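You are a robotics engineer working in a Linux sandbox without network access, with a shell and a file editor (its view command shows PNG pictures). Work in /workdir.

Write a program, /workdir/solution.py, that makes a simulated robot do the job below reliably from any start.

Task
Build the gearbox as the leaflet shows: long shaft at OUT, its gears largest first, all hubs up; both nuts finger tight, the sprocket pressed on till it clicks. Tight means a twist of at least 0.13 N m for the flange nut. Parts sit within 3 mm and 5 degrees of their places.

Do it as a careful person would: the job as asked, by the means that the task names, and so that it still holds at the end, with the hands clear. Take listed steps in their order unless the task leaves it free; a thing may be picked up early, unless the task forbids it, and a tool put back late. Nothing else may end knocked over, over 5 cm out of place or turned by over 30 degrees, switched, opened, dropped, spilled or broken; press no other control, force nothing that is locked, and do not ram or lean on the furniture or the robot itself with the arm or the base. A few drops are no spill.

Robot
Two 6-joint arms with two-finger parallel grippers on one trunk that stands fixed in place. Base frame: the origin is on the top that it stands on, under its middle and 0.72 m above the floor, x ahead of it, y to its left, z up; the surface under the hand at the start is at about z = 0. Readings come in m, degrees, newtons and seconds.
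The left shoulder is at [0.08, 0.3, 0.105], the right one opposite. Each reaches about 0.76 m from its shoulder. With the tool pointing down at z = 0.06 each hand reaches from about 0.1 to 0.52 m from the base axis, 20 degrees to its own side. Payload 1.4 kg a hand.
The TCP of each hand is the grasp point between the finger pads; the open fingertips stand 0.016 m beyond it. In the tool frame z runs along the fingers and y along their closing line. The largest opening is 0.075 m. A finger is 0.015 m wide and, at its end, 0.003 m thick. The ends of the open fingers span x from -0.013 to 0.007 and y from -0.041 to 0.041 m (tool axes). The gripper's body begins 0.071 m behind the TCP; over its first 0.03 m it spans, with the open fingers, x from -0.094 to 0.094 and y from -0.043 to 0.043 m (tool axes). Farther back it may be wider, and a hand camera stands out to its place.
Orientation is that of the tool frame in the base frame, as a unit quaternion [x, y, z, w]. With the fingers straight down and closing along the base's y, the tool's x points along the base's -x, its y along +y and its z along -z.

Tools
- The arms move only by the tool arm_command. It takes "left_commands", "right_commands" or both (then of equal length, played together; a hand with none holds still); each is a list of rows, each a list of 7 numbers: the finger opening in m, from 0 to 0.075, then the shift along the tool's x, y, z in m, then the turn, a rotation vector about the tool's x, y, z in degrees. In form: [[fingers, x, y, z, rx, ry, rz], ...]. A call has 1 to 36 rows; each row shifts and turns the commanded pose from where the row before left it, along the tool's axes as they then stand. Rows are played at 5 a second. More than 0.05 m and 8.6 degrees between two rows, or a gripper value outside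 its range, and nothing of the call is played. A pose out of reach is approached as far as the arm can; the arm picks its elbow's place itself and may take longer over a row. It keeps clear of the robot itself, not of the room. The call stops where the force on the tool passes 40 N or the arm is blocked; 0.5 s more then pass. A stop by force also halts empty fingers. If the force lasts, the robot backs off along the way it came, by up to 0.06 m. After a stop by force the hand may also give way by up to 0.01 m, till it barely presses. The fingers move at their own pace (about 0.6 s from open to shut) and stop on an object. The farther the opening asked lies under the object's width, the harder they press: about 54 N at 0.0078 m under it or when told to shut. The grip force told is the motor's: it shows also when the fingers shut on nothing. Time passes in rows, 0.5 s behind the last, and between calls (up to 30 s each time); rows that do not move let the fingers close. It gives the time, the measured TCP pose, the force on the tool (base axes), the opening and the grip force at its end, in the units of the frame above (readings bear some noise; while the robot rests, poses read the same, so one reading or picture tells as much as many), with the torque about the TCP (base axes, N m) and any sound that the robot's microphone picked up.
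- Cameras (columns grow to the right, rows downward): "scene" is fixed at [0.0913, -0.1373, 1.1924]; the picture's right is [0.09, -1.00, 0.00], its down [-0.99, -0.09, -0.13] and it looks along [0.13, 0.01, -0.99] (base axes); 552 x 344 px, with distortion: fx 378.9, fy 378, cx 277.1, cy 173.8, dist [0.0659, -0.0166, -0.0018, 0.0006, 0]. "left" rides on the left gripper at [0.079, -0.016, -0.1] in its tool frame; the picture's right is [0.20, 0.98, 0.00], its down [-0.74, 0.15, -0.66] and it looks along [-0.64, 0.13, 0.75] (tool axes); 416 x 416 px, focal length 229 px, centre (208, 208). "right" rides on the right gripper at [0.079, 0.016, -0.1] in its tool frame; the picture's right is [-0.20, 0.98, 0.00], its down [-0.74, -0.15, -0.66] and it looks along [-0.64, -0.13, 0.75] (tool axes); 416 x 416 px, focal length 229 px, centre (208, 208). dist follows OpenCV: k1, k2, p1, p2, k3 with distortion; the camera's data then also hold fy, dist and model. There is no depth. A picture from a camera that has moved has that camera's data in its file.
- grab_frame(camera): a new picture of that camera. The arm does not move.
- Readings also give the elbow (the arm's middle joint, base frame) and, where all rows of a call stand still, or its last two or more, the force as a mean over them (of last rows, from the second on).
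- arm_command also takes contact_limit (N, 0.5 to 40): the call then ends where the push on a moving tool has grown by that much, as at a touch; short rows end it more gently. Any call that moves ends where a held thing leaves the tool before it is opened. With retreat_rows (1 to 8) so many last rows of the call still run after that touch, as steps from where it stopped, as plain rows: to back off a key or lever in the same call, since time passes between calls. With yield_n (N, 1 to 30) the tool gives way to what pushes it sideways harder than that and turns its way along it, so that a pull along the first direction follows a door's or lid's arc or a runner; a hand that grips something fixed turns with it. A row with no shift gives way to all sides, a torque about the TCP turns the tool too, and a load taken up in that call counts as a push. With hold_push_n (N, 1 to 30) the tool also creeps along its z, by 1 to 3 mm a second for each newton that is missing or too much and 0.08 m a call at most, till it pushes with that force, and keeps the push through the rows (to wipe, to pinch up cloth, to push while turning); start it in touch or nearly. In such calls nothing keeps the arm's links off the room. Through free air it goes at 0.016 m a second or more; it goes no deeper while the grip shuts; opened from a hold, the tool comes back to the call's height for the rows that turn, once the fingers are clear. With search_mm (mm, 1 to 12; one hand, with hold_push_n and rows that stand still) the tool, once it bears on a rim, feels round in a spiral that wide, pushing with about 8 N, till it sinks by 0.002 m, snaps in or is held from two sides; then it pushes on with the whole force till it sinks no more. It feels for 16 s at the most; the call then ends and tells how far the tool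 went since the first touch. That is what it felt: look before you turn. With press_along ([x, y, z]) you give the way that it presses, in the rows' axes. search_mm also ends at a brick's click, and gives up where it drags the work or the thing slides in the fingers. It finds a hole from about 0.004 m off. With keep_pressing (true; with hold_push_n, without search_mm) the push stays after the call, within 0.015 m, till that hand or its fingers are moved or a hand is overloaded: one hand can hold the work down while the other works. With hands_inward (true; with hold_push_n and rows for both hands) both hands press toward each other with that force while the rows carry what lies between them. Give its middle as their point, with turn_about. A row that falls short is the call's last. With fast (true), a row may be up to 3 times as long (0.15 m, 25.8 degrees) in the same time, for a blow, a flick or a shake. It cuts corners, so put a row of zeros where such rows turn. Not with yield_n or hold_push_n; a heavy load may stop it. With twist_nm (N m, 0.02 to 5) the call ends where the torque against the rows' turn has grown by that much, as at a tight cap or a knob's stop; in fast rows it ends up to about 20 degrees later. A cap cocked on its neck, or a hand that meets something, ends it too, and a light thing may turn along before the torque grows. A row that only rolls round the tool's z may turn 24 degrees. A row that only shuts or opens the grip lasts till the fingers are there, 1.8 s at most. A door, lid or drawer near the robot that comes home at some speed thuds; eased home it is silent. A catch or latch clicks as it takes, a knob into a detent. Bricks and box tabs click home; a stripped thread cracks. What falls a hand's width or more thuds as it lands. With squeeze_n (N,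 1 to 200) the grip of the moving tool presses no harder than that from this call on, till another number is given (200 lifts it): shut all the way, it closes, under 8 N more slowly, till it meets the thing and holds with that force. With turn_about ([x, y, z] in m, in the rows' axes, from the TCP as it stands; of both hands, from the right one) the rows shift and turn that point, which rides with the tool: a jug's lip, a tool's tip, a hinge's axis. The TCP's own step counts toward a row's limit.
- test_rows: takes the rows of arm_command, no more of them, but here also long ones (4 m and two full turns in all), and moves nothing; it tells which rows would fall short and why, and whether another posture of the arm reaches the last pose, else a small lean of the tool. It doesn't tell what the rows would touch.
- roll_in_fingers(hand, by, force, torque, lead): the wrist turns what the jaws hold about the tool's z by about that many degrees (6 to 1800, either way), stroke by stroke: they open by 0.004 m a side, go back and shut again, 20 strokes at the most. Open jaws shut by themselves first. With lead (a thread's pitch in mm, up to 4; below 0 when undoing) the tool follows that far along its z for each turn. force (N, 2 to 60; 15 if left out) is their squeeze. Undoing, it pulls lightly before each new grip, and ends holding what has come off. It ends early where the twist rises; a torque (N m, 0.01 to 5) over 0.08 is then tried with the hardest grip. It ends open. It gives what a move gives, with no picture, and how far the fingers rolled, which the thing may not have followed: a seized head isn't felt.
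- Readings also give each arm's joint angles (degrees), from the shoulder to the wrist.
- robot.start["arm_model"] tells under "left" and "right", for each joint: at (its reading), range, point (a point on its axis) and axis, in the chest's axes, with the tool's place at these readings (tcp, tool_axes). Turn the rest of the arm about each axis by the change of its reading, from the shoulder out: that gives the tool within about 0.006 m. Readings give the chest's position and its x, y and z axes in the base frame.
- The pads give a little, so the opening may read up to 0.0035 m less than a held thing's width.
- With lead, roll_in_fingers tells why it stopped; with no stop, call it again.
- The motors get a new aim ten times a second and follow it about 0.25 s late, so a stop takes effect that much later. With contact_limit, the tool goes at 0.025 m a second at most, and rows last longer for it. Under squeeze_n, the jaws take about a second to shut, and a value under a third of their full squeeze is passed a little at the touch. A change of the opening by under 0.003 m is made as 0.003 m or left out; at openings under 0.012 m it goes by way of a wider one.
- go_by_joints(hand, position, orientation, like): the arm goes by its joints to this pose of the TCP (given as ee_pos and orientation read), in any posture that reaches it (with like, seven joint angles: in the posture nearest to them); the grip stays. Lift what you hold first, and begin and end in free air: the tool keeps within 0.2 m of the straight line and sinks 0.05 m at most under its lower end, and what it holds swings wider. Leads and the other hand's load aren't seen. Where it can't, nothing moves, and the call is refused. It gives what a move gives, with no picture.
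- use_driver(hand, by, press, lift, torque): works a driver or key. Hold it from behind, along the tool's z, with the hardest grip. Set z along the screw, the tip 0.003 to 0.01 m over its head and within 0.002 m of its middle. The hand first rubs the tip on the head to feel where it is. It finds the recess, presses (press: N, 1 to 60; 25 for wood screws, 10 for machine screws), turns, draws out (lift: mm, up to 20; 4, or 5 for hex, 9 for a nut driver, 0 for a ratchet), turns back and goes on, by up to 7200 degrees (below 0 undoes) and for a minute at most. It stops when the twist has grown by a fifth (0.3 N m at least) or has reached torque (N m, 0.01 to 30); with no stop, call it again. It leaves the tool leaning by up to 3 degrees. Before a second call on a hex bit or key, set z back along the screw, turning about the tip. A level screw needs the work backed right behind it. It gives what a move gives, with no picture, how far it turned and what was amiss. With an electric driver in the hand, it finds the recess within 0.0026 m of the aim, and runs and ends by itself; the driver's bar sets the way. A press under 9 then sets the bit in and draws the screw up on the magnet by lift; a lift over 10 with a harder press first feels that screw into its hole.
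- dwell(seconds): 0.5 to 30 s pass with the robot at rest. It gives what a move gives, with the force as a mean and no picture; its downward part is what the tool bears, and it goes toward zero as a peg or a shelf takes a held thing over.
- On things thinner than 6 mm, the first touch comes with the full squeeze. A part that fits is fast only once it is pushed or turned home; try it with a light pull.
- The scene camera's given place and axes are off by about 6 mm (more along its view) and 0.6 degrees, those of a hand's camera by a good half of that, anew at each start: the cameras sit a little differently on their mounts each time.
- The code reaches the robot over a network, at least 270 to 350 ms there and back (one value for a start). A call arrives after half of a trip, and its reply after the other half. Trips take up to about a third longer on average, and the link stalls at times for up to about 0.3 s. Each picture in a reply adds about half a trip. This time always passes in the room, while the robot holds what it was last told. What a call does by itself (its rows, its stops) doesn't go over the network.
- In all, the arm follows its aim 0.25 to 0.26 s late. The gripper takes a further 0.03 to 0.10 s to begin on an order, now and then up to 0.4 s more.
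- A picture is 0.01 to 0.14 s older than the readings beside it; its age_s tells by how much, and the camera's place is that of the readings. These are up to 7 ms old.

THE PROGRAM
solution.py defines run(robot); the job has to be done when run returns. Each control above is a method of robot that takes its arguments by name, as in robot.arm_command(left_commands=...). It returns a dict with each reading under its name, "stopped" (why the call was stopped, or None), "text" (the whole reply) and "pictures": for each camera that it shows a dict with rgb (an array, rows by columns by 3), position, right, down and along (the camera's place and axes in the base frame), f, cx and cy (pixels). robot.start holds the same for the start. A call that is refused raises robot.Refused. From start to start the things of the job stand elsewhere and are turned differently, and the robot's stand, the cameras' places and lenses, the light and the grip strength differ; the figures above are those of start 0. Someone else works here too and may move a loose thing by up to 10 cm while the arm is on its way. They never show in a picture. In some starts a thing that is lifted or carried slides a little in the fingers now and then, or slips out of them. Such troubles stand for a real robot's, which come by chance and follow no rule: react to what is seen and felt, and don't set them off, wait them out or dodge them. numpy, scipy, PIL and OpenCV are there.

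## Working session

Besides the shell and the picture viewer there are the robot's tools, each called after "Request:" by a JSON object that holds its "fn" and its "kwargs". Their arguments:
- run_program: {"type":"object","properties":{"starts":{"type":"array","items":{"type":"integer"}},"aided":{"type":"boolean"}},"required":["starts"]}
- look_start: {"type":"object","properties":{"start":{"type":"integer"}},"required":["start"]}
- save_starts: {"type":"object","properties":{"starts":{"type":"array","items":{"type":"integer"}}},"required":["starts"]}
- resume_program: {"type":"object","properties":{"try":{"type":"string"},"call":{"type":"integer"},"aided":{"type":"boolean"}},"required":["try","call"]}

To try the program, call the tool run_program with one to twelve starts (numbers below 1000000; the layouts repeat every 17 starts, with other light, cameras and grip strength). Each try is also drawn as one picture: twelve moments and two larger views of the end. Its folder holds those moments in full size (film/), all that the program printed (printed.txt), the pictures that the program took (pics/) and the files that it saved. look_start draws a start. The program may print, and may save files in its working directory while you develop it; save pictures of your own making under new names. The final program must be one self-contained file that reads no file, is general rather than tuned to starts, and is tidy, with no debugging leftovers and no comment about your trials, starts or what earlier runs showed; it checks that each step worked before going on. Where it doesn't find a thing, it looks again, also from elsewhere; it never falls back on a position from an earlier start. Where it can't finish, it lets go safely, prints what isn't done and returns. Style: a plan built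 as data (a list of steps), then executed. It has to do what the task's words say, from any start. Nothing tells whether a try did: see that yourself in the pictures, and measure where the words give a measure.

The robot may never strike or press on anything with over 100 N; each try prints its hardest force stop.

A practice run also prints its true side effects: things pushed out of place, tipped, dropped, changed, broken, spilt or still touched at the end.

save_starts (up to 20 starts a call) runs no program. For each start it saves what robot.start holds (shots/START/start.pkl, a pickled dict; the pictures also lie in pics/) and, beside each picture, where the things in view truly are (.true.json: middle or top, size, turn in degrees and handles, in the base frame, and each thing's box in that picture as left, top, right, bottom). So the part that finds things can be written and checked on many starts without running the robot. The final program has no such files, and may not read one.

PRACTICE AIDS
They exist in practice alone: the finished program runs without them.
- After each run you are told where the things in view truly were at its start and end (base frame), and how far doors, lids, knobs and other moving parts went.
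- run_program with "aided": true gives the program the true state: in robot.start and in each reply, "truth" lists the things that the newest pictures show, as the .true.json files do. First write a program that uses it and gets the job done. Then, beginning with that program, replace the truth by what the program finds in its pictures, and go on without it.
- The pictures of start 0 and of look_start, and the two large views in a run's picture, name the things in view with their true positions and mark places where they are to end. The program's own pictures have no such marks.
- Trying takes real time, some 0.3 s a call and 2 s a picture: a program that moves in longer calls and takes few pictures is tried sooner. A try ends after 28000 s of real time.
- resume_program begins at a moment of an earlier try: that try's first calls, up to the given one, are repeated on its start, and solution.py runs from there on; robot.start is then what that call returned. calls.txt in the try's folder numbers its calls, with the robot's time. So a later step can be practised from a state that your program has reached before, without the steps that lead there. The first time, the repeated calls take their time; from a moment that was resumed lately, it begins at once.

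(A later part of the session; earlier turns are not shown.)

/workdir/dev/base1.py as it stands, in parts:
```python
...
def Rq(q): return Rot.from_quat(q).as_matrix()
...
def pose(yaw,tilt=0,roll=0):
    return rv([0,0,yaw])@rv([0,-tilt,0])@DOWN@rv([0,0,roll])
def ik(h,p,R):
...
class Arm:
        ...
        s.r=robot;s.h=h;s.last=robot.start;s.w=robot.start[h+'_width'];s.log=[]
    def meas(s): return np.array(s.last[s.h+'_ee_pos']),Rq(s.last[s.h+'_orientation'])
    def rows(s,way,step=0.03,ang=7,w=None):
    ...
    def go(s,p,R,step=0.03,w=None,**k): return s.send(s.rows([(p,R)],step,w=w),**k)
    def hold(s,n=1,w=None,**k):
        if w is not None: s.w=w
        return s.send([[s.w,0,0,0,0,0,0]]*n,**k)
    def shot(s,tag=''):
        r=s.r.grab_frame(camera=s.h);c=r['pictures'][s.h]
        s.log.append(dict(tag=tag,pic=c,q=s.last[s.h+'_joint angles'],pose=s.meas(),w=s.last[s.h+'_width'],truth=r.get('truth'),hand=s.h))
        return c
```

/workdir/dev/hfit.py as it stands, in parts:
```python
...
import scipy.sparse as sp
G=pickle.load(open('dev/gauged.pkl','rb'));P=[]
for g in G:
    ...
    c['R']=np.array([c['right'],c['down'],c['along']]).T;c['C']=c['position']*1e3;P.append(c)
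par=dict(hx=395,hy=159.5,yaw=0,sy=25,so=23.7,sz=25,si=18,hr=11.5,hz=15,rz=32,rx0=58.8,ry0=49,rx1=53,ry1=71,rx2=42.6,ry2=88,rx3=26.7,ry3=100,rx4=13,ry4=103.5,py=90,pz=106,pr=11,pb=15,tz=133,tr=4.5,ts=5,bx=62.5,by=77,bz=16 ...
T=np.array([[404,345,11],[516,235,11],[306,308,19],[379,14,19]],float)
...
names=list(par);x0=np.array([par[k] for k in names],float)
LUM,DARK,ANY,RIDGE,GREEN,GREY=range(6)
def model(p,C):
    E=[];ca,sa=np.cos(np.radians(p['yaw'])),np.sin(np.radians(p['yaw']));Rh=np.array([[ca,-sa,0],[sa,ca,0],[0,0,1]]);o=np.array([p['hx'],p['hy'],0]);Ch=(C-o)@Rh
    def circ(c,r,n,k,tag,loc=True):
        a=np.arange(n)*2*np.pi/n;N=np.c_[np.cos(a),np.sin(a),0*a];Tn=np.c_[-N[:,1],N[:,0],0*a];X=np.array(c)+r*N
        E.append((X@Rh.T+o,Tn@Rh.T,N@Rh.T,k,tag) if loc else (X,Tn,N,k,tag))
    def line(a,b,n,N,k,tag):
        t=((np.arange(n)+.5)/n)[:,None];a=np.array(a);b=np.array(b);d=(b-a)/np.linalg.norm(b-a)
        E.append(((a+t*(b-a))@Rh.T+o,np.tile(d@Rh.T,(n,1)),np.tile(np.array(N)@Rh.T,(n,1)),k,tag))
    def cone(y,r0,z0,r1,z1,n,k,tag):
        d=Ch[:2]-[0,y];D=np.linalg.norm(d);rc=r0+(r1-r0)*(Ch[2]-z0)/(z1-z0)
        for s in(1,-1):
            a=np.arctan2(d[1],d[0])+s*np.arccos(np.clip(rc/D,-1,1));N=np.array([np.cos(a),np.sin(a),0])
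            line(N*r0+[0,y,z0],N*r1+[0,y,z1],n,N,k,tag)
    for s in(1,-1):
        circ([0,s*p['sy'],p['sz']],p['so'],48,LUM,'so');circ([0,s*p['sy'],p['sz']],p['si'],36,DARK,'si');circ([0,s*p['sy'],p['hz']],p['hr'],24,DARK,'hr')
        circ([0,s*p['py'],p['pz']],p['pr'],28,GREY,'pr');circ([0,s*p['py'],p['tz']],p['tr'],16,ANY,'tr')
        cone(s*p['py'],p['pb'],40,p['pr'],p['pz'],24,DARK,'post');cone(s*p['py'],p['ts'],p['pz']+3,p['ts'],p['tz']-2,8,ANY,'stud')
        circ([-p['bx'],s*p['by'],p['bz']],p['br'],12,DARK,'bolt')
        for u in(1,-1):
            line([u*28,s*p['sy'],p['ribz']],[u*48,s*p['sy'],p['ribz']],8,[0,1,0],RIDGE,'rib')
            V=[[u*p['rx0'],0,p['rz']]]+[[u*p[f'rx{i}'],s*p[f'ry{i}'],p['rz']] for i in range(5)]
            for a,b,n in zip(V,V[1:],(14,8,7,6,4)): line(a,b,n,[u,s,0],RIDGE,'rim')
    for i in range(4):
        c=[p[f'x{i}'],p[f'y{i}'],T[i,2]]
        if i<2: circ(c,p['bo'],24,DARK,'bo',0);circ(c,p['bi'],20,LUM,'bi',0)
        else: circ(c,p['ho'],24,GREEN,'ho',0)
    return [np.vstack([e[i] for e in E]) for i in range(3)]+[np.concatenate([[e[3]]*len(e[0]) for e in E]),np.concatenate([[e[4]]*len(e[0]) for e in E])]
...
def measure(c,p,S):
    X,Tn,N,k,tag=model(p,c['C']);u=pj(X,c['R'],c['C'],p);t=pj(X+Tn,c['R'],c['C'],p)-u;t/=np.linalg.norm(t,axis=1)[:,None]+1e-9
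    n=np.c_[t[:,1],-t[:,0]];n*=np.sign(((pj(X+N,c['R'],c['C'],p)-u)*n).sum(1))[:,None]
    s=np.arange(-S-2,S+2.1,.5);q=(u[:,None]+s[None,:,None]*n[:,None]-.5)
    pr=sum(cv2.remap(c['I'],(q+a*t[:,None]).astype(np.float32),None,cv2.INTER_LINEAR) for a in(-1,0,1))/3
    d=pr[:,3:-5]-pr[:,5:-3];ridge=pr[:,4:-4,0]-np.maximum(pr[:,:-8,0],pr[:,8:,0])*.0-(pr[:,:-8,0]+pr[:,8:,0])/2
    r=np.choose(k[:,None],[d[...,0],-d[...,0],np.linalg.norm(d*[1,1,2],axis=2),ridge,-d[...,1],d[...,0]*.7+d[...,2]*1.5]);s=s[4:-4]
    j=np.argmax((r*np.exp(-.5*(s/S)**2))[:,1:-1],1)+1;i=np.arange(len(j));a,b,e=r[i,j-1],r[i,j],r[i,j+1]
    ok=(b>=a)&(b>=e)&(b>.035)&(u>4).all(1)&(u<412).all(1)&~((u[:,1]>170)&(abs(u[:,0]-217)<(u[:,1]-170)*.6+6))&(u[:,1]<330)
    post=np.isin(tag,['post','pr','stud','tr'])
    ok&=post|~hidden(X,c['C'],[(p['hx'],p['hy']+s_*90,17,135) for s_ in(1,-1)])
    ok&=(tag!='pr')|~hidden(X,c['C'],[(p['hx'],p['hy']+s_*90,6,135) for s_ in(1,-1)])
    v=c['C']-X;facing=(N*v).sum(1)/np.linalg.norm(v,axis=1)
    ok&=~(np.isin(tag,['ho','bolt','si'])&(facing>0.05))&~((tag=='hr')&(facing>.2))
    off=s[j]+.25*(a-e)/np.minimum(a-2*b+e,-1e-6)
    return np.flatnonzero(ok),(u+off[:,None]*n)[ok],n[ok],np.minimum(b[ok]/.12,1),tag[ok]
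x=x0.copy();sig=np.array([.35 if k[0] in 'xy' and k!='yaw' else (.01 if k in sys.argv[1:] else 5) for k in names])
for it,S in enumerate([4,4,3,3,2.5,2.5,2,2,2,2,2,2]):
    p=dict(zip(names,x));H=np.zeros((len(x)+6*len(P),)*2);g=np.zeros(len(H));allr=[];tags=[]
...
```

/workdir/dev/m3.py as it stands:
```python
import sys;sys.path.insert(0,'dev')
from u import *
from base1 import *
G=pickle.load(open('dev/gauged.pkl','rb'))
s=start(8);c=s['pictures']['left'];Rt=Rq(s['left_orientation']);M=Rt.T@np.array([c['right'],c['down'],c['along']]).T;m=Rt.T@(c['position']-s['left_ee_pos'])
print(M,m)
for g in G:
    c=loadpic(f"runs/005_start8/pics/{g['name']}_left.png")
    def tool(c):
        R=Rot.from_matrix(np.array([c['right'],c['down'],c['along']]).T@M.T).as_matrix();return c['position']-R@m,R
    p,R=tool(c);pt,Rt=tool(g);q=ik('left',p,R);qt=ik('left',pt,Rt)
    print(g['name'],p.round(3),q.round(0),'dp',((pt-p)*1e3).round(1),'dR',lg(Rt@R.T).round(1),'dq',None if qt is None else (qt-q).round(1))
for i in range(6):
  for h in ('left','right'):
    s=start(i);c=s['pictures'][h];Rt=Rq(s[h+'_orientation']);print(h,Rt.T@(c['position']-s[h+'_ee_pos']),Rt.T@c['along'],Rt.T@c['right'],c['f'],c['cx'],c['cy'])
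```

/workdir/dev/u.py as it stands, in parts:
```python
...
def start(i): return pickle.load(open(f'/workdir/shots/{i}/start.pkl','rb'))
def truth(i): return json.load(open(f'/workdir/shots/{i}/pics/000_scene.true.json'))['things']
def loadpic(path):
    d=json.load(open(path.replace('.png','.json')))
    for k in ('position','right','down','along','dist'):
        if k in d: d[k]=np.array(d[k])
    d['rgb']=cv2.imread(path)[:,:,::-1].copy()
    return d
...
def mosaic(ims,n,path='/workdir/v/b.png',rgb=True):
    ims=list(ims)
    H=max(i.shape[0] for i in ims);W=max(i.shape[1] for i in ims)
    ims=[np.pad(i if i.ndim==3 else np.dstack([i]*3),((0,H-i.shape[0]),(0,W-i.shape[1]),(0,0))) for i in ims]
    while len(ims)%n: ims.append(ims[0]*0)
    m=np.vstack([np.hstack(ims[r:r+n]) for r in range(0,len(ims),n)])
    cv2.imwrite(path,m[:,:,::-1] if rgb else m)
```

View /workdir/v/b.png

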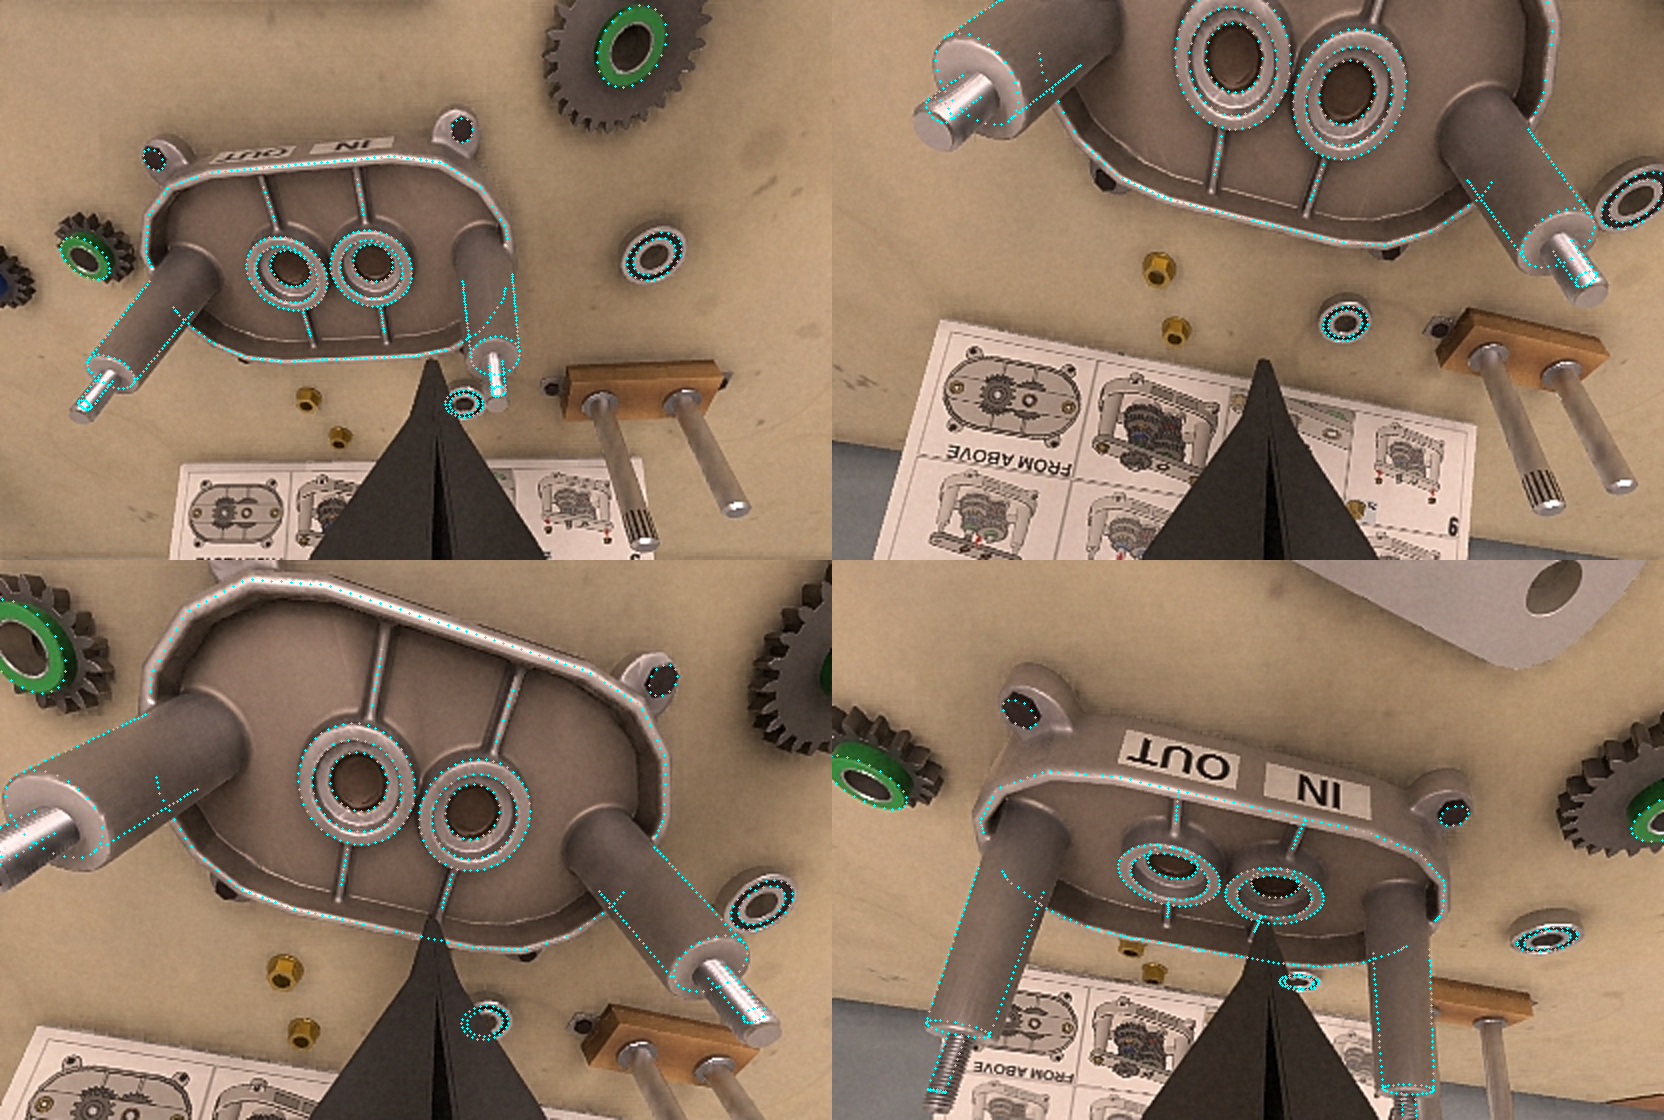

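```bash
cd /workdir; sed -i "s/pz=106,pr=11,pb=15,tz=133,tr=4.5,ts=5/pz=111,pr=11,pb=13,tz=137,tr=4.5,ts=5/; s/dev\/gauged.pkl/dev\/gauged2.pkl/; s/LUM,DARK,ANY,RIDGE,GREEN,GREY=range(6)/LUM,DARK,ANY,RIDGE,GREEN,GREY,BLUE=range(7)/; s/d\[...,0\]\*.7+d\[...,2\]\*1.5\]/d[...,0]*.7+d[...,2]*1.5,d[...,2]*1.5]/; s/16,ANY,'tr'/16,BLUE,'tr'/; s/8,ANY,'stud'/8,BLUE,'stud'/; s/rx4=13,ry4=103.5/rx4=0.1,ry4=104/; s/rx3=26.7/rx3=22.6/; s/ry0=49/ry0=45/; s/ry1=71/ry1=68/; s/hx=395,hy=159.5/hx=394.5,hy=160/; s/rz=32/rz=29.2/;s/hz=15/hz=16.5/" dev/hfit.py; sed -i "s/\[4,4,3,3,2.5,2.5,2,2,2,2,2,2\]/[3,3,2.5,2.5,2,2,2,2]/" dev/hfit.py; python3 dev/hfit.py k1 df; sed -i 's/gauged.pkl/gauged2.pkl/' dev/m3.py; python3 dev/m3.py | sed -n 4,26p | cut -c1-140
```

```text
{'hx': 394.29, 'hy': 159.82, 'yaw': 0.08, 'sy': 24.83, 'so': 23.21, 'sz': 24.64, 'si': 17.71, 'hr': 11.68, 'hz': 16.41, 'rz': 29.03, 'rx0': 59.05, 'ry0': 44.81, 'rx1': 54.47, 'ry1': 68.06, 'rx2': 41.49, 'ry2': 86.83, 'rx3': 24.22, 'ry3': 98.6, 'rx4': -0.1, 'ry4': 102.96, 'py': 87.7, 'pz': 109.48, 'pr': 11.71, 'pb': 14.54, 'tz': 136.95, 'tr': 3.96, 'ts': 4.61, 'bx': 63.44, 'by': 77.92, 'bz': 16.1, 'br': 4.93, 'ribz': 17.96, 'bo': 14.33, 'bi': 11.05, 'ho': 13.12, 'k1': 0.0, 'df': -0.0, 'x0': 403.87, 'y0': 344.8, 'x1': 516.45, 'y1': 235.27, 'x2': 305.97, 'y2': 307.83, 'x3': 378.72, 'y3': 14.1}
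{'tr': (193, 0.2), 'rim': (1600, 0.15), 'pr': (490, 0.54), 'bolt': (127, 0.16), 'bo': (598, 0.1), 'stud': (188, 0.53), 'rib': (430, 0.09), 'si': (740, 0.13), 'bi': (505, 0.1), 'post': (1144, 0.13), 'ho': (162, 0.13), 'so': (1562, 0.14), 'hr': (573, 0.14)}
002 [0.307 0.297 0.119] [ -0.   4.  12. -16.  -0.   0.] dp [-3.3 -6.   1.1] dR [-1.9  3.2  2.6] dq [ 0.3  2.1 -1.9  2.9 -2.   2.2]
007 [0.362 0.222 0.173] [-15.  11. -10. -10.  -0.  -5.] dp [-6.2  0.4 -1.6] dR [-1.1  4.1  2.3] dq [ 1.   2.1 -2.   3.5 -1.9  1.6]
010 [0.399 0.16  0.169] [-21.  24. -25.  -8.   3.  21.] dp [-3.9  2.3 -2.7] dR [-0.7  4.   2.2] dq [ 1.2  2.5 -2.7  3.8 -1.9  1.3]
014 [0.436 0.157 0.17 ] [-21.  29. -33.  -9.   5.  20.] dp [-4.8  0.6 -3.8] dR [-1.   4.   1.7] dq [ 0.9  2.7 -3.4  4.2 -2.1  1.3]
018 [0.424 0.104 0.172] [-28.  30. -36. -10.   0.  -1.] dp [-6.4  6.6 -4.6] dR [-0.1  4.3  2. ] dq [ 1.3  1.9 -2.   3.9 -1.9  1.1]
022 [0.421 0.217 0.167] [-13.  20. -20. -11.   9.  41.] dp [-2.2 -2.2 -3.3] dR [-1.7  3.6  1.8] dq [ 0.7  2.9 -3.3  3.8 -2.2  1.4]
025 [0.4   0.162 0.218] [-24.  13. -21. -14.  10.  23.] dp [-4.1  2.4 -7.7] dR [-0.9  4.1  1.5] dq [ 1.2  2.1 -1.5  3.1 -2.2  1.2]
029 [0.36  0.158 0.173] [-24.  15. -15.  -9.   4.  23.] dp [-4.1  2.  -2.7] dR [-0.4  4.1  2.1] dq [ 1.1  2.3 -2.1  3.5 -1.9  1.2]
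033 [0.401 0.132 0.169] [-27.  28. -31.  -4.  -6. -32.] dp [-7.4  7.3 -2.9] dR [0.6 4.5 2.4] dq None
036 [0.408 0.157 0.168] [-21.  26. -29.  -6.   3.  20.] dp [-5.   0.7 -2.9] dR [-0.7  4.   1.9] dq None
040 [0.412 0.163 0.112] [-19.  34. -26.  -8.   0.  20.] dp [-3.2  0.4 -0. ] dR [-0.6  3.7  2.3] dq None
044 [0.41  0.161 0.067] [-19.  34. -16. -17.  -0.  20.] dp [-2.9  1.1 -0.2] dR [-0.6  3.5  2.3] dq [ 0.9  2.4 -3.1  3.8 -1.7  1.3]
047 [0.4  0.16 0.07] [-22.  32. -15. -18.  -1.  -2.] dp [-4.8  4.2 -1. ] dR [-0.3  3.8  2.7] dq [ 1.3  2.1 -2.3  3.6 -1.7  1.3]
051 [0.398 0.159 0.07 ] [-18.  29.  -9. -20.  -0.  42.] dp [-0.4  1.  -0.2] dR [-0.7  3.5  2.3] dq [ 1.   2.7 -3.3  3.8 -1.7  1.3]
054 [0.373 0.161 0.082] [-20.  34. -17.  -8.  -3.  20.] dp [-0.3  2.1  2.4] dR [-0.2  3.5  3. ] dq [ 1.3  2.7 -3.7  4.1 -1.6  1.4]
058 [0.328 0.16  0.078] [-26.   8.  15. -32.   3.  26.] dp [-3.4  3.9 -2.9] dR [-0.3  4.1  2.3] dq [ 1.6  2.3 -1.8  3.1 -1.9  1. ]
062 [0.33  0.16  0.101] [-32.  -8.  29. -47.  15.  28.] dp [-3.   5.  -9.5] dR [-0.4  4.3  1.2] dq [ 2.   2.3 -0.9  2.1 -2.6  0.3]
065 [0.359 0.158 0.151] [-30.  -8.  20. -44.  17.  26.] dp [ -3.3   2.4 -10.7] dR [-0.6  4.2  0.6] dq [ 1.5  2.1 -0.9  2.3 -2.7  0.5]
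069 [0.391 0.212 0.168] [-18.  -6.  14. -42.  10.  15.] dp [ -4.1  -1.1 -10.3] dR [-1.4  4.   0.7] dq [ 0.9  2.1 -1.   2.5 -2.2  1.2]
072 [0.391 0.108 0.17 ] [-35.   5.   2. -37.  19.  30.] dp [ -2.    5.7 -11.2] dR [-0.1  4.2  0.9] dq [ 1.7  2.  -1.   2.6 -2.5  0.5]
080 [0.461 0.36  0.16 ] [  9.  21. -19. -23.  -3.  -8.] dp [-2.9 -4.1 -8.2] dR [-4.5  3.1  1.2] dq [ 1.2  2.8 -2.4  3.3 -3.7  1.3]
091 [0.487 0.363 0.171] [  9.  17. -14. -34.  -5.  -8.] dp [-2.6 -5.8 -8.1] dR [-3.1  3.2  0.9] dq [ 0.2  2.5 -2.5  3.4 -1.9  1.8]
094 [0.5   0.359 0.17 ] [  8.  27. -28. -23.  -4.  -8.] dp [-2.7 -5.4 -8.8] dR [-3.4  2.7  0.8] dq [ 0.5  2.2 -1.8  2.6 -2.6  1.5]
```

View /workdir/v/b.png

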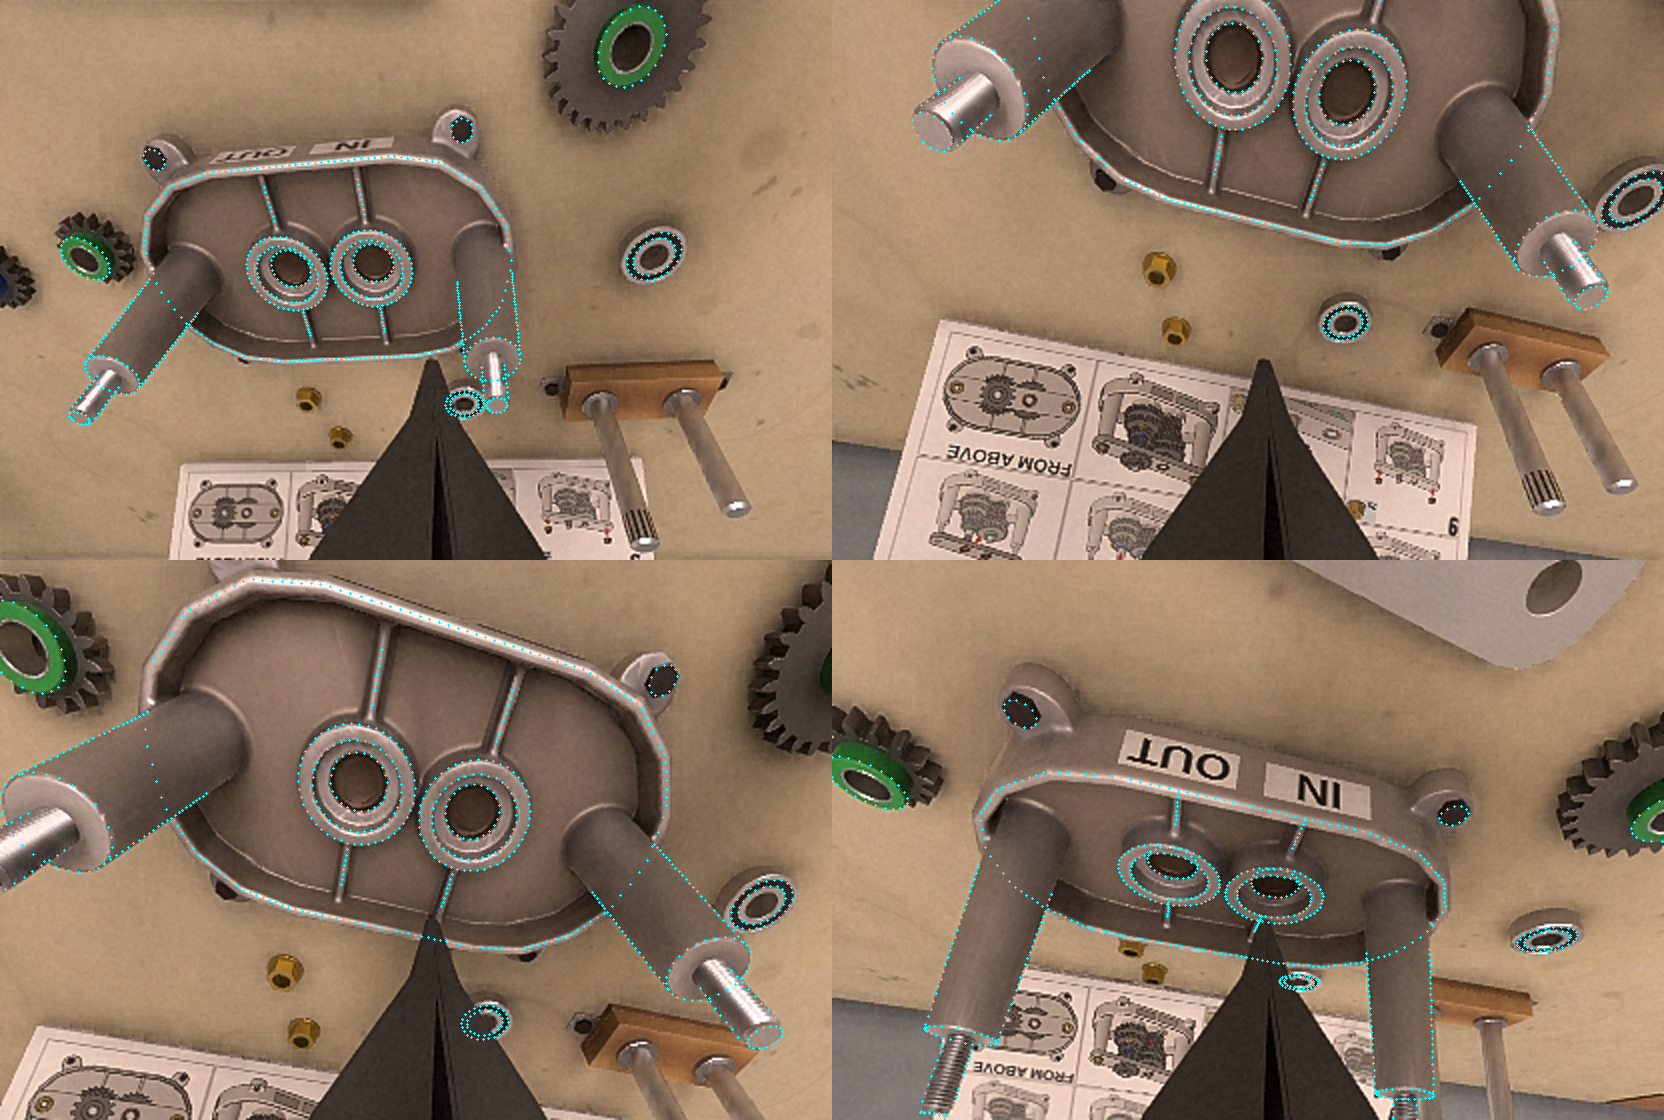

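```bash
cd /workdir
cat dev/base1.py > solution.py; cat >> solution.py <<'EOF'
def run(robot):
    L=Arm(robot,'left');R=Arm(robot,'right')
    def via(A,p,Rr,w=None):
        if ik(A.h,p,Rr) is None: print('no',A.h,p);return
        A.go(p,Rr,w=w);A.go(p,Rr)
    try:
        via(L,[0.25,0.36,0.12],pose(0,5));via(L,[0.24,0.25,0.08],pose(0,0));via(L,[0.24,0.10,0.07],pose(0,0))
        via(R,[0.30,-0.2,0.12],pose(40,10));via(R,[0.25,-0.10,0.2],pose(90,30),w=0.075);R.shot('g')
        via(R,[0.25,-0.12,0.22],pose(90,45));R.shot('g')
        via(R,[0.25,-0.12,0.15],pose(90,60));R.shot('g')
        L.hold(3,w=0.02);R.shot('g')
        via(L,[0.24,0.08,0.07],pose(-45,0));R.shot('g')
        via(L,[0.24,0.06,0.07],pose(-90,0));R.shot('g')
        L.hold(3,w=0.075);R.shot('g')
        via(L,[0.24,0.10,0.07],pose(0,0));via(L,[0.24,0.3,0.1],pose(0,0))
        via(R,[0.30,-0.2,0.12],pose(40,10))
        for n,(x,y) in (('nut',(0.43,-0.05)),('sprocket',(0.48,-0.22))):
            via(R,[x-.03,y,0.1],pose(20,10))
            for dx,z,t in ((0.0,0.04,5),(-0.0,0.04,25),(-0.03,0.04,25)):
                via(R,[x+dx*.94,y+dx*.34,z],pose(20,t));R.shot(n)
            via(R,[x-.03,y,0.1],pose(20,10))
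        via(R,[0.3,-0.35,0.12],pose(0,10))
        for w in (0.075,0.06,0.045,0.03,0.015,0.0): R.hold(4,w=w);R.shot('w')
        via(L,[0.25,0.3,0.12],pose(90,0))
        for w in (0.075,0.06,0.045,0.03,0.015,0.0): L.hold(4,w=w);L.shot('w')
    finally: pickle.dump(L.log+R.log,open('log.pkl','wb'))
EOF
```

```text
(no output)
```

Request:
{"fn": "run_program", "kwargs": {"starts": [4]}}

```text
start 4: the program ran to its end; ended at 118 s after 87 calls; force stops 0; side effects: none; picture: runs/006_start4/film.png
truly, at the start (base frame, m): ball bearing middle [0.505, 0.505, 0.006], turned 150.0 degrees; short input shaft middle [0.51, 0.388, 0.059], turned -90.0 degrees; ball bearing middle [0.138, 0.432, 0.006], turned 80.0 degrees; long output shaft middle [0.51, 0.332, 0.07], turned -90.0 degrees; small red-hubbed gear middle [0.196, 0.237, 0.01], turned 171.0 degrees; large red-hubbed gear middle [0.234, -0.263, 0.01], turned 132.0 degrees; small yellow-hubbed gear middle [0.406, 0.48, 0.01], turned 117.0 degrees; large yellow-hubbed gear middle [0.117, 0.028, 0.01], turned -80.0 degrees; large blue-hubbed gear middle [0.292, 0.507, 0.01], turned -24.0 degrees; small blue-hubbed gear middle [0.321, -0.139, 0.01], turned 85.0 degrees; large green-hubbed gear middle [0.348, 0.362, 0.01], turned 94.0 degrees; small green-hubbed gear middle [0.415, 0.005, 0.01], turned 106.0 degrees; bearing bridge middle [0.191, 0.15, 0.006], turned -165.0 degrees; flange nut middle [0.516, 0.011, 0.006], turned -96.0 degrees; flange nut middle [0.428, -0.051, 0.006], turned -21.0 degrees; drive sprocket middle [0.476, -0.216, 0.008], turned 133.0 degrees
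truly, at the end (base frame, m): ball bearing middle [0.505, 0.505, 0.006], turned 150.0 degrees; short input shaft middle [0.51, 0.388, 0.059], turned -90.0 degrees; ball bearing middle [0.138, 0.432, 0.006], turned 80.0 degrees; long output shaft middle [0.51, 0.332, 0.07], turned -90.0 degrees; small red-hubbed gear middle [0.196, 0.237, 0.01], turned 171.0 degrees; large red-hubbed gear middle [0.234, -0.263, 0.01], turned 132.0 degrees; small yellow-hubbed gear middle [0.406, 0.48, 0.01], turned 117.0 degrees; large yellow-hubbed gear middle [0.117, 0.028, 0.01], turned -80.0 degrees; large blue-hubbed gear middle [0.292, 0.507, 0.01], turned -24.0 degrees; small blue-hubbed gear middle [0.321, -0.139, 0.01], turned 85.0 degrees; large green-hubbed gear middle [0.348, 0.362, 0.01], turned 94.0 degrees; small green-hubbed gear middle [0.415, 0.005, 0.01], turned 106.0 degrees; bearing bridge middle [0.116, 0.098, 0.006], turned -169.0 degrees; flange nut middle [0.516, 0.011, 0.006], turned -96.0 degrees; flange nut middle [0.428, -0.051, 0.006], turned -21.0 degrees; drive sprocket middle [0.476, -0.216, 0.008], turned 133.0 degrees
```

```bash
cd /workdir; python3 -c "
import sys;sys.path.insert(0,'dev')
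from u import *
L=pickle.load(open('runs/006_start4/log.pkl','rb'))
ims=[l['pic']['rgb'][::-1,::-1] for l in L if l['tag']=='g']
for l in L:
    if l['tag'] in('nut','sprocket'): ims.append(cv2.resize(l['pic']['rgb'][70:220,130:280],(416,416),interpolation=cv2.INTER_CUBIC))
mosaic(ims[:7]+[ims[i] for i in (7,8,10,11,12)],4)
"
```

```text
(no output)
```

View /workdir/v/b.png

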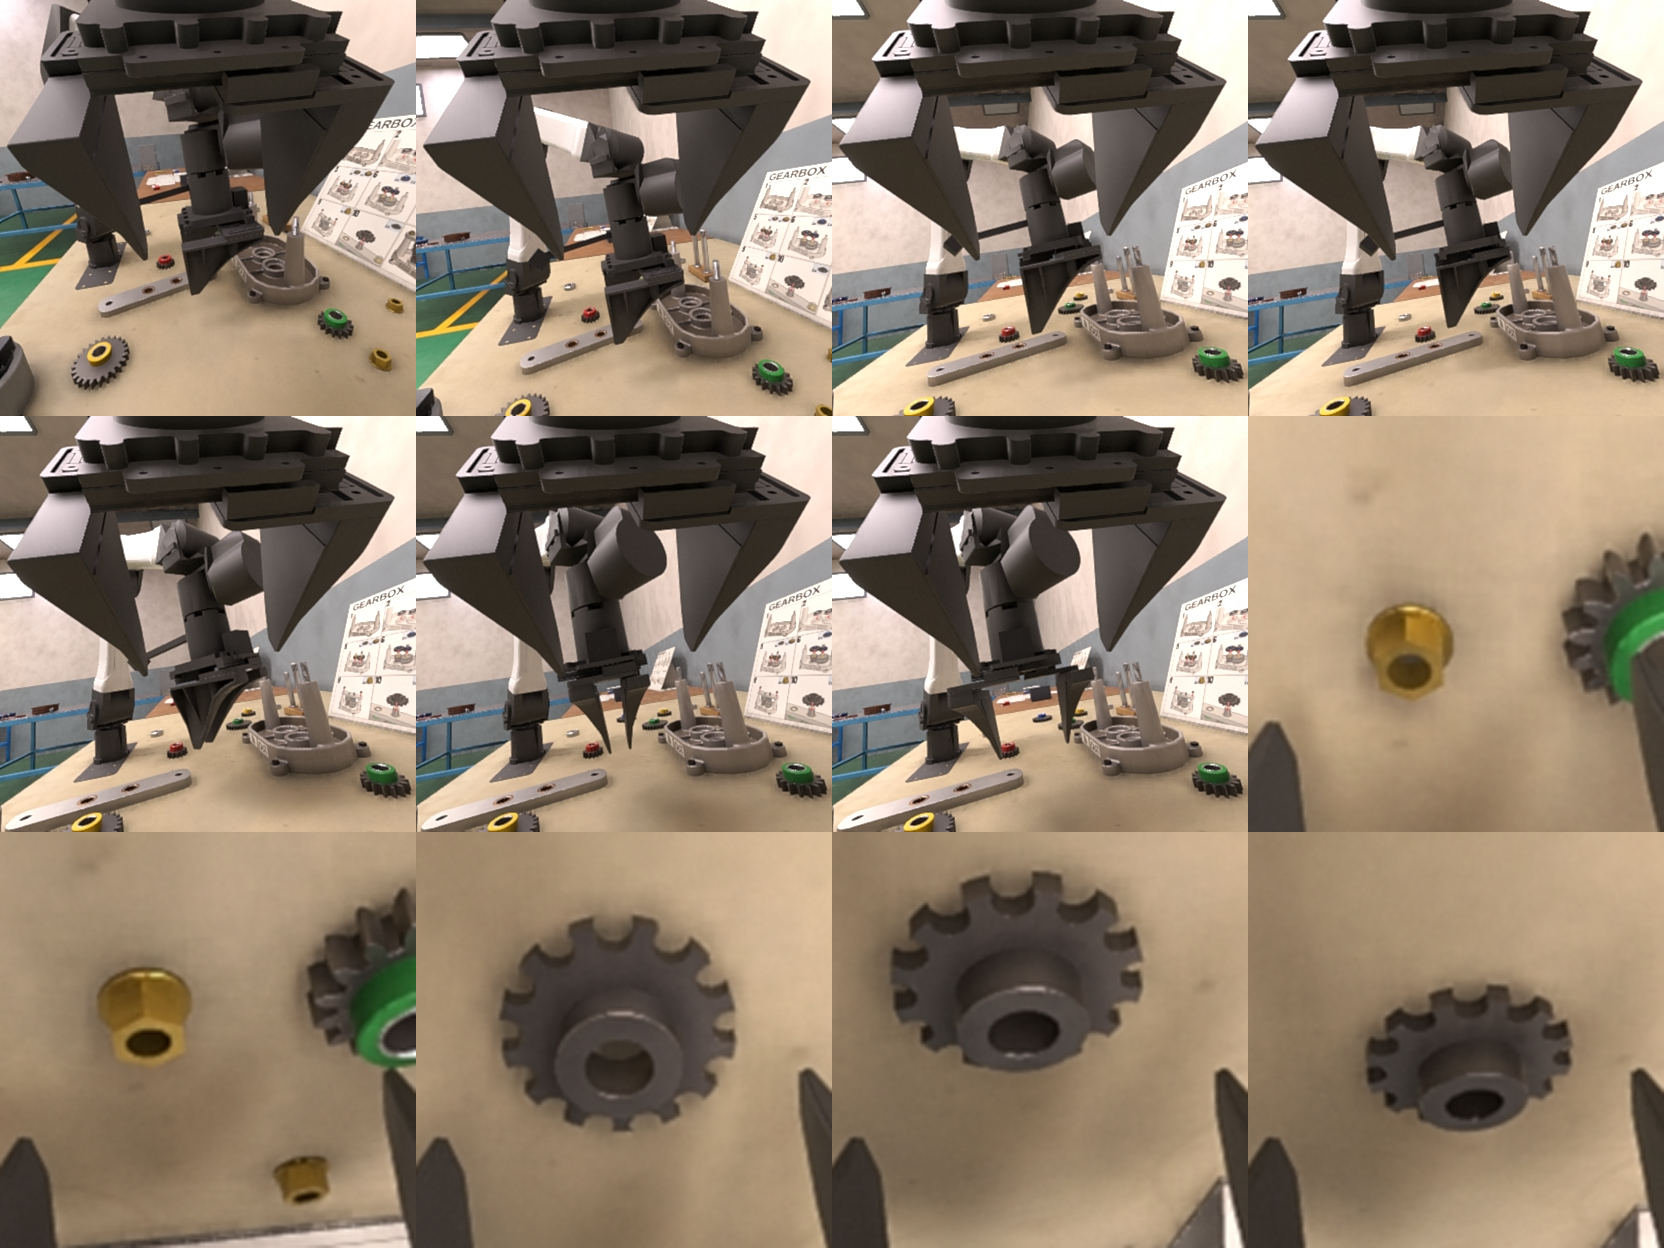

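```bash
cd /workdir; python3 -c "
import sys;sys.path.insert(0,'dev')
from u import *
L=pickle.load(open('runs/006_start4/log.pkl','rb'))
g=[l['pic']['rgb'][::-1,::-1] for l in L if l['tag']=='g']
ims=[cv2.resize((255*(g[i][120:350,90:320]/255.)**.6).astype(np.uint8),(800,800),interpolation=cv2.INTER_CUBIC) for i in (2,6)]
for h,w in (('left',0),('left',4)):
    l=[l for l in L if l['tag']=='w' and l['hand']==h][w];im=cv2.resize((255*(l['pic']['rgb'][150:400,0:400]/255.)**.6).astype(np.uint8),None,fx=2,fy=2,interpolation=cv2.INTER_CUBIC)
    for x in range(0,400,50):
        for y in range(150,400,50): cv2.drawMarker(im,(x*2,(y-150)*2),(255,0,0),0,5)
    ims.append(im);print(l['w'])
a=np.hstack(ims[:2]);b=np.hstack(ims[2:]);mosaic([np.vstack([a,b])],1)
"
```

```text
0.0748
0.0148
```

View /workdir/v/b.png

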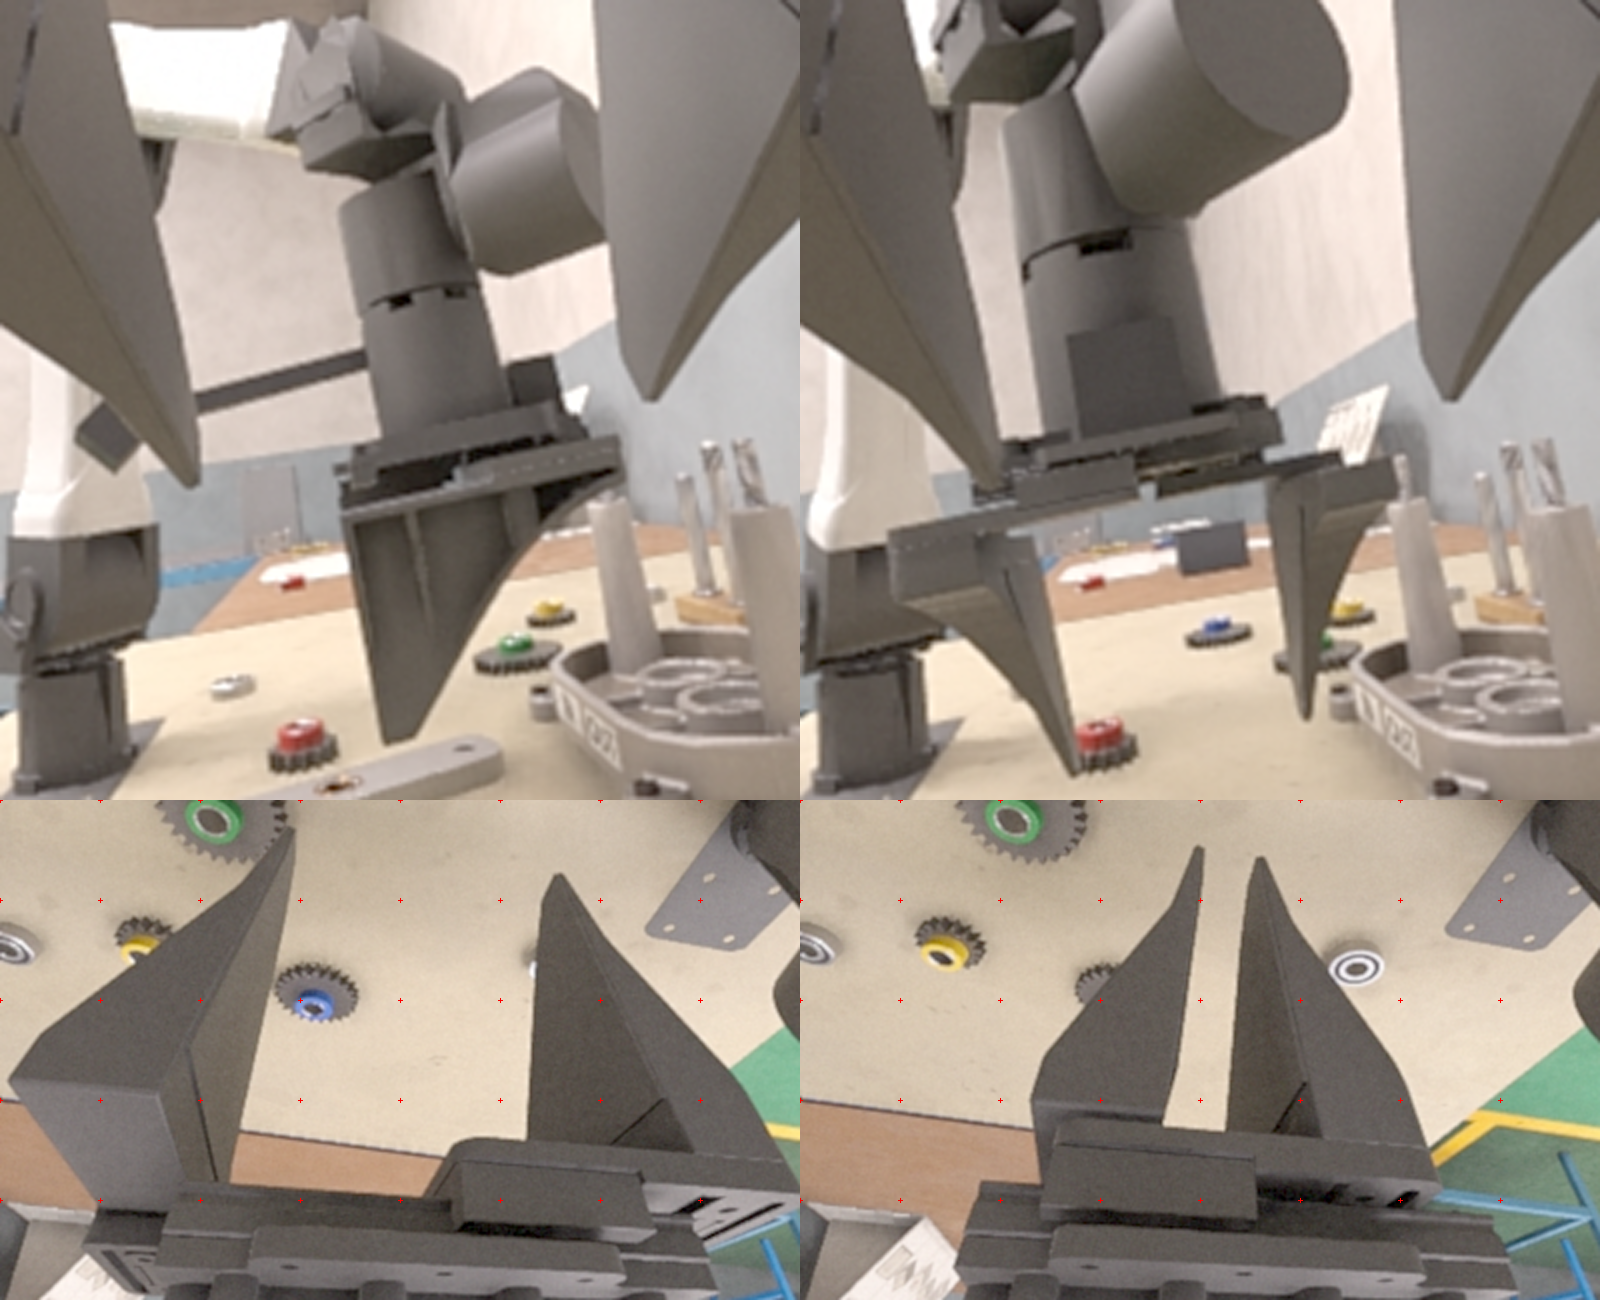

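```bash
cd /workdir; cat > dev/ffit.py <<'EOF'
import sys;sys.path.insert(0,'dev')
from u import *
from base1 import Rq
from scipy.spatial.transform import Rotation as Rot
L=[l for l in pickle.load(open('runs/006_start4/log.pkl','rb')) if l['tag']=='w' and l['w']>0.005]
P=[]
def add(c,p,R,w,key):
    a=np.log(cv2.GaussianBlur(c['rgb'].astype(np.float32),(0,0),.7)+12).mean(2)
    P.append(dict(I=a,rgb=c['rgb'],R=R.T@np.array([c['right'],c['down'],c['along']]).T,C=R.T@(c['position']-p)*1e3,w=w*1e3,key=key))
for l in L: add(l['pic'],*l['pose'],l['w'],(4,l['hand']))
for i in range(17):
    s=start(i)
    for h in('left','right'): add(s['pictures'][h],np.array(s[h+'_ee_pos']),Rq(s[h+'_orientation']),s[h+'_width'],(i,h))
for h in('left','right'):
    Q=[c for c in P if c['key'][1]==h];R=Rot.from_matrix([c['R'] for c in Q]).mean().as_matrix();C=np.mean([c['C'] for c in Q],0);print(h,C,R.T.round(5).tolist())
    for c in Q: c['R']=R;c['C']=C.copy()
keys=sorted({c['key'] for c in P})
Z=np.array([16,12,4,-4,-12,-24,-36,-46.])
x0=np.r_[[2,2.5,4.5,7,11,17,23,28],[-5,-7,-11,-16,-21,-29,-38,-48],3,0.03,0,16,0]
def model(x,w,C):
    out=[]
    for s in(1,-1):
        z=Z.copy();z[0]=x[19];xn=x[16]+x[17]*(16-z);y0=w/2+x[18]+x[20]*(16-z)
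        outer=np.c_[xn,s*(y0+x[:8]),z];inner=np.c_[x[8:16] if s*C[1]<w/2+1 else xn,s*y0,z]
        for V,N in((outer,[0,s,0]),(inner,[0,-s,0])):
            for a,b in zip(V,V[1:]):
                for t in(.15,.5,.85): out.append(np.r_[a+t*(b-a),b-a,N])
        out.append(np.r_[xn[0],s*(y0[0]+x[0]/2),z[0],0,1,0,1,0,1])
    return np.array(out)
def pj(X,R,C): Y=(X-C)@R;return 229.1*Y[:,:2]/Y[:,2:]+208
x=x0.copy();m=np.zeros((len(keys),6))
def cam(c,d): return Rot.from_rotvec(d[:3]/200).as_matrix()@c['R'],c['C']+d[3:]
for S in [16,16,12,12,8,8,6,6,4,4,3,3,2,2,2]:
    n0=len(x);H=np.zeros((n0+m.size,)*2);g=np.zeros(len(H));rr=[]
    for c in P:
        k=keys.index(c['key']);R,C=cam(c,m[k]);M=model(x,c['w'],c['C']);X=M[:,:3]
        u=pj(X,R,C);t=pj(X+.1*M[:,3:6],R,C)-u;t/=np.linalg.norm(t,axis=1)[:,None];n=np.c_[t[:,1],-t[:,0]];n*=np.sign(((pj(X+M[:,6:],R,C)-u)*n).sum(1))[:,None]
        s=np.arange(-S-1,S+1.1,.5);pr=cv2.remap(c['I'],(u[:,None]+s[None,:,None]*n[:,None]-.5).astype(np.float32),None,cv2.INTER_LINEAR)
        r=pr[:,3:-1]-pr[:,1:-3];s=s[2:-2];j=np.argmax((r*np.exp(-.5*(s/S)**2))[:,1:-1],1)+1;i=np.arange(len(j));a,b,e=r[i,j-1],r[i,j],r[i,j+1]
        ok=(b>.12)&(b>=a)&(b>=e);uv=u+(s[j]+.25*(a-e)/np.minimum(a-2*b+e,-1e-6))[:,None]*n
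        res=lambda x,d:((pj(model(x,c['w'],c['C'])[:,:3],*cam(c,d))-uv)*n).sum(1)[ok]
        r=res(x,m[k]);J=np.array([(res(x+.001*e,m[k])-r)/.001 for e in np.eye(n0)]+[(res(x,m[k]+.01*e)-r)/.01 for e in np.eye(6)]).T
        w=1/(1+(r/(S/4))**2)/.5**2;ii=np.r_[np.arange(n0),n0+6*k+np.arange(6)];H[np.ix_(ii,ii)]+=J.T@(J*w[:,None]);g[ii]+=J.T@(w*r);rr.append(r)
    pw=1/np.r_[[5]*17,.1,1,3,.02,np.tile([1]*3+[2]*3,len(keys))]**2
    d=-np.linalg.solve(H+np.diag(pw),g+pw*np.r_[x-x0,m.ravel()]);x=x+d[:n0];m=m+d[n0:].reshape(-1,6)
print(x.round(2).tolist(),np.median(abs(np.concatenate(rr))));print(m.mean(0),m.std(0),abs(m).max(0))
ims=[]
for c in [P[i] for i in (0,4,7,15)]:
    im=cv2.resize(c['rgb'][150:350],None,fx=2,fy=2,interpolation=cv2.INTER_CUBIC)
    for u in pj(model(x,c['w'],c['C'])[:,:3],*cam(c,m[keys.index(c['key'])])): cv2.circle(im,(int(u[0]*2),int(u[1]*2-300)),1,(0,255,255),-1)
    ims.append(im)
mosaic(ims,2)
EOF
time python3 dev/ffit.py
```

```text
left [ 78.9262 -16.4322 -99.6913] [[0.2026, 0.97926, 0.00011], [-0.73822, 0.15281, -0.65702], [-0.64341, 0.13303, 0.75387]]
right [  78.9332   16.5214 -100.65  ] [[-0.20324, 0.97913, 0.00018], [-0.73814, -0.15309, -0.65705], [-0.64331, -0.13367, 0.75385]]
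[2.78, 3.15, 4.12, 5.18, 6.04, 10.17, 14.6, 18.24, 8.87, -3.61, -12.85, -20.71, -27.46, -37.85, -48.22, -56.21, 6.97, 0.0, -0.33, 13.58, 0.05] 0.09810704737900582
[-0.1803  0.0126  0.1421  0.0897 -0.0213  0.3611] [0.4668 0.5004 0.5052 3.0662 2.1746 2.9143] [0.9483 1.043  1.321  5.726  5.8741 6.064 ]
real	0m29.340s
user	0m27.855s
sys	0m0.193s
```

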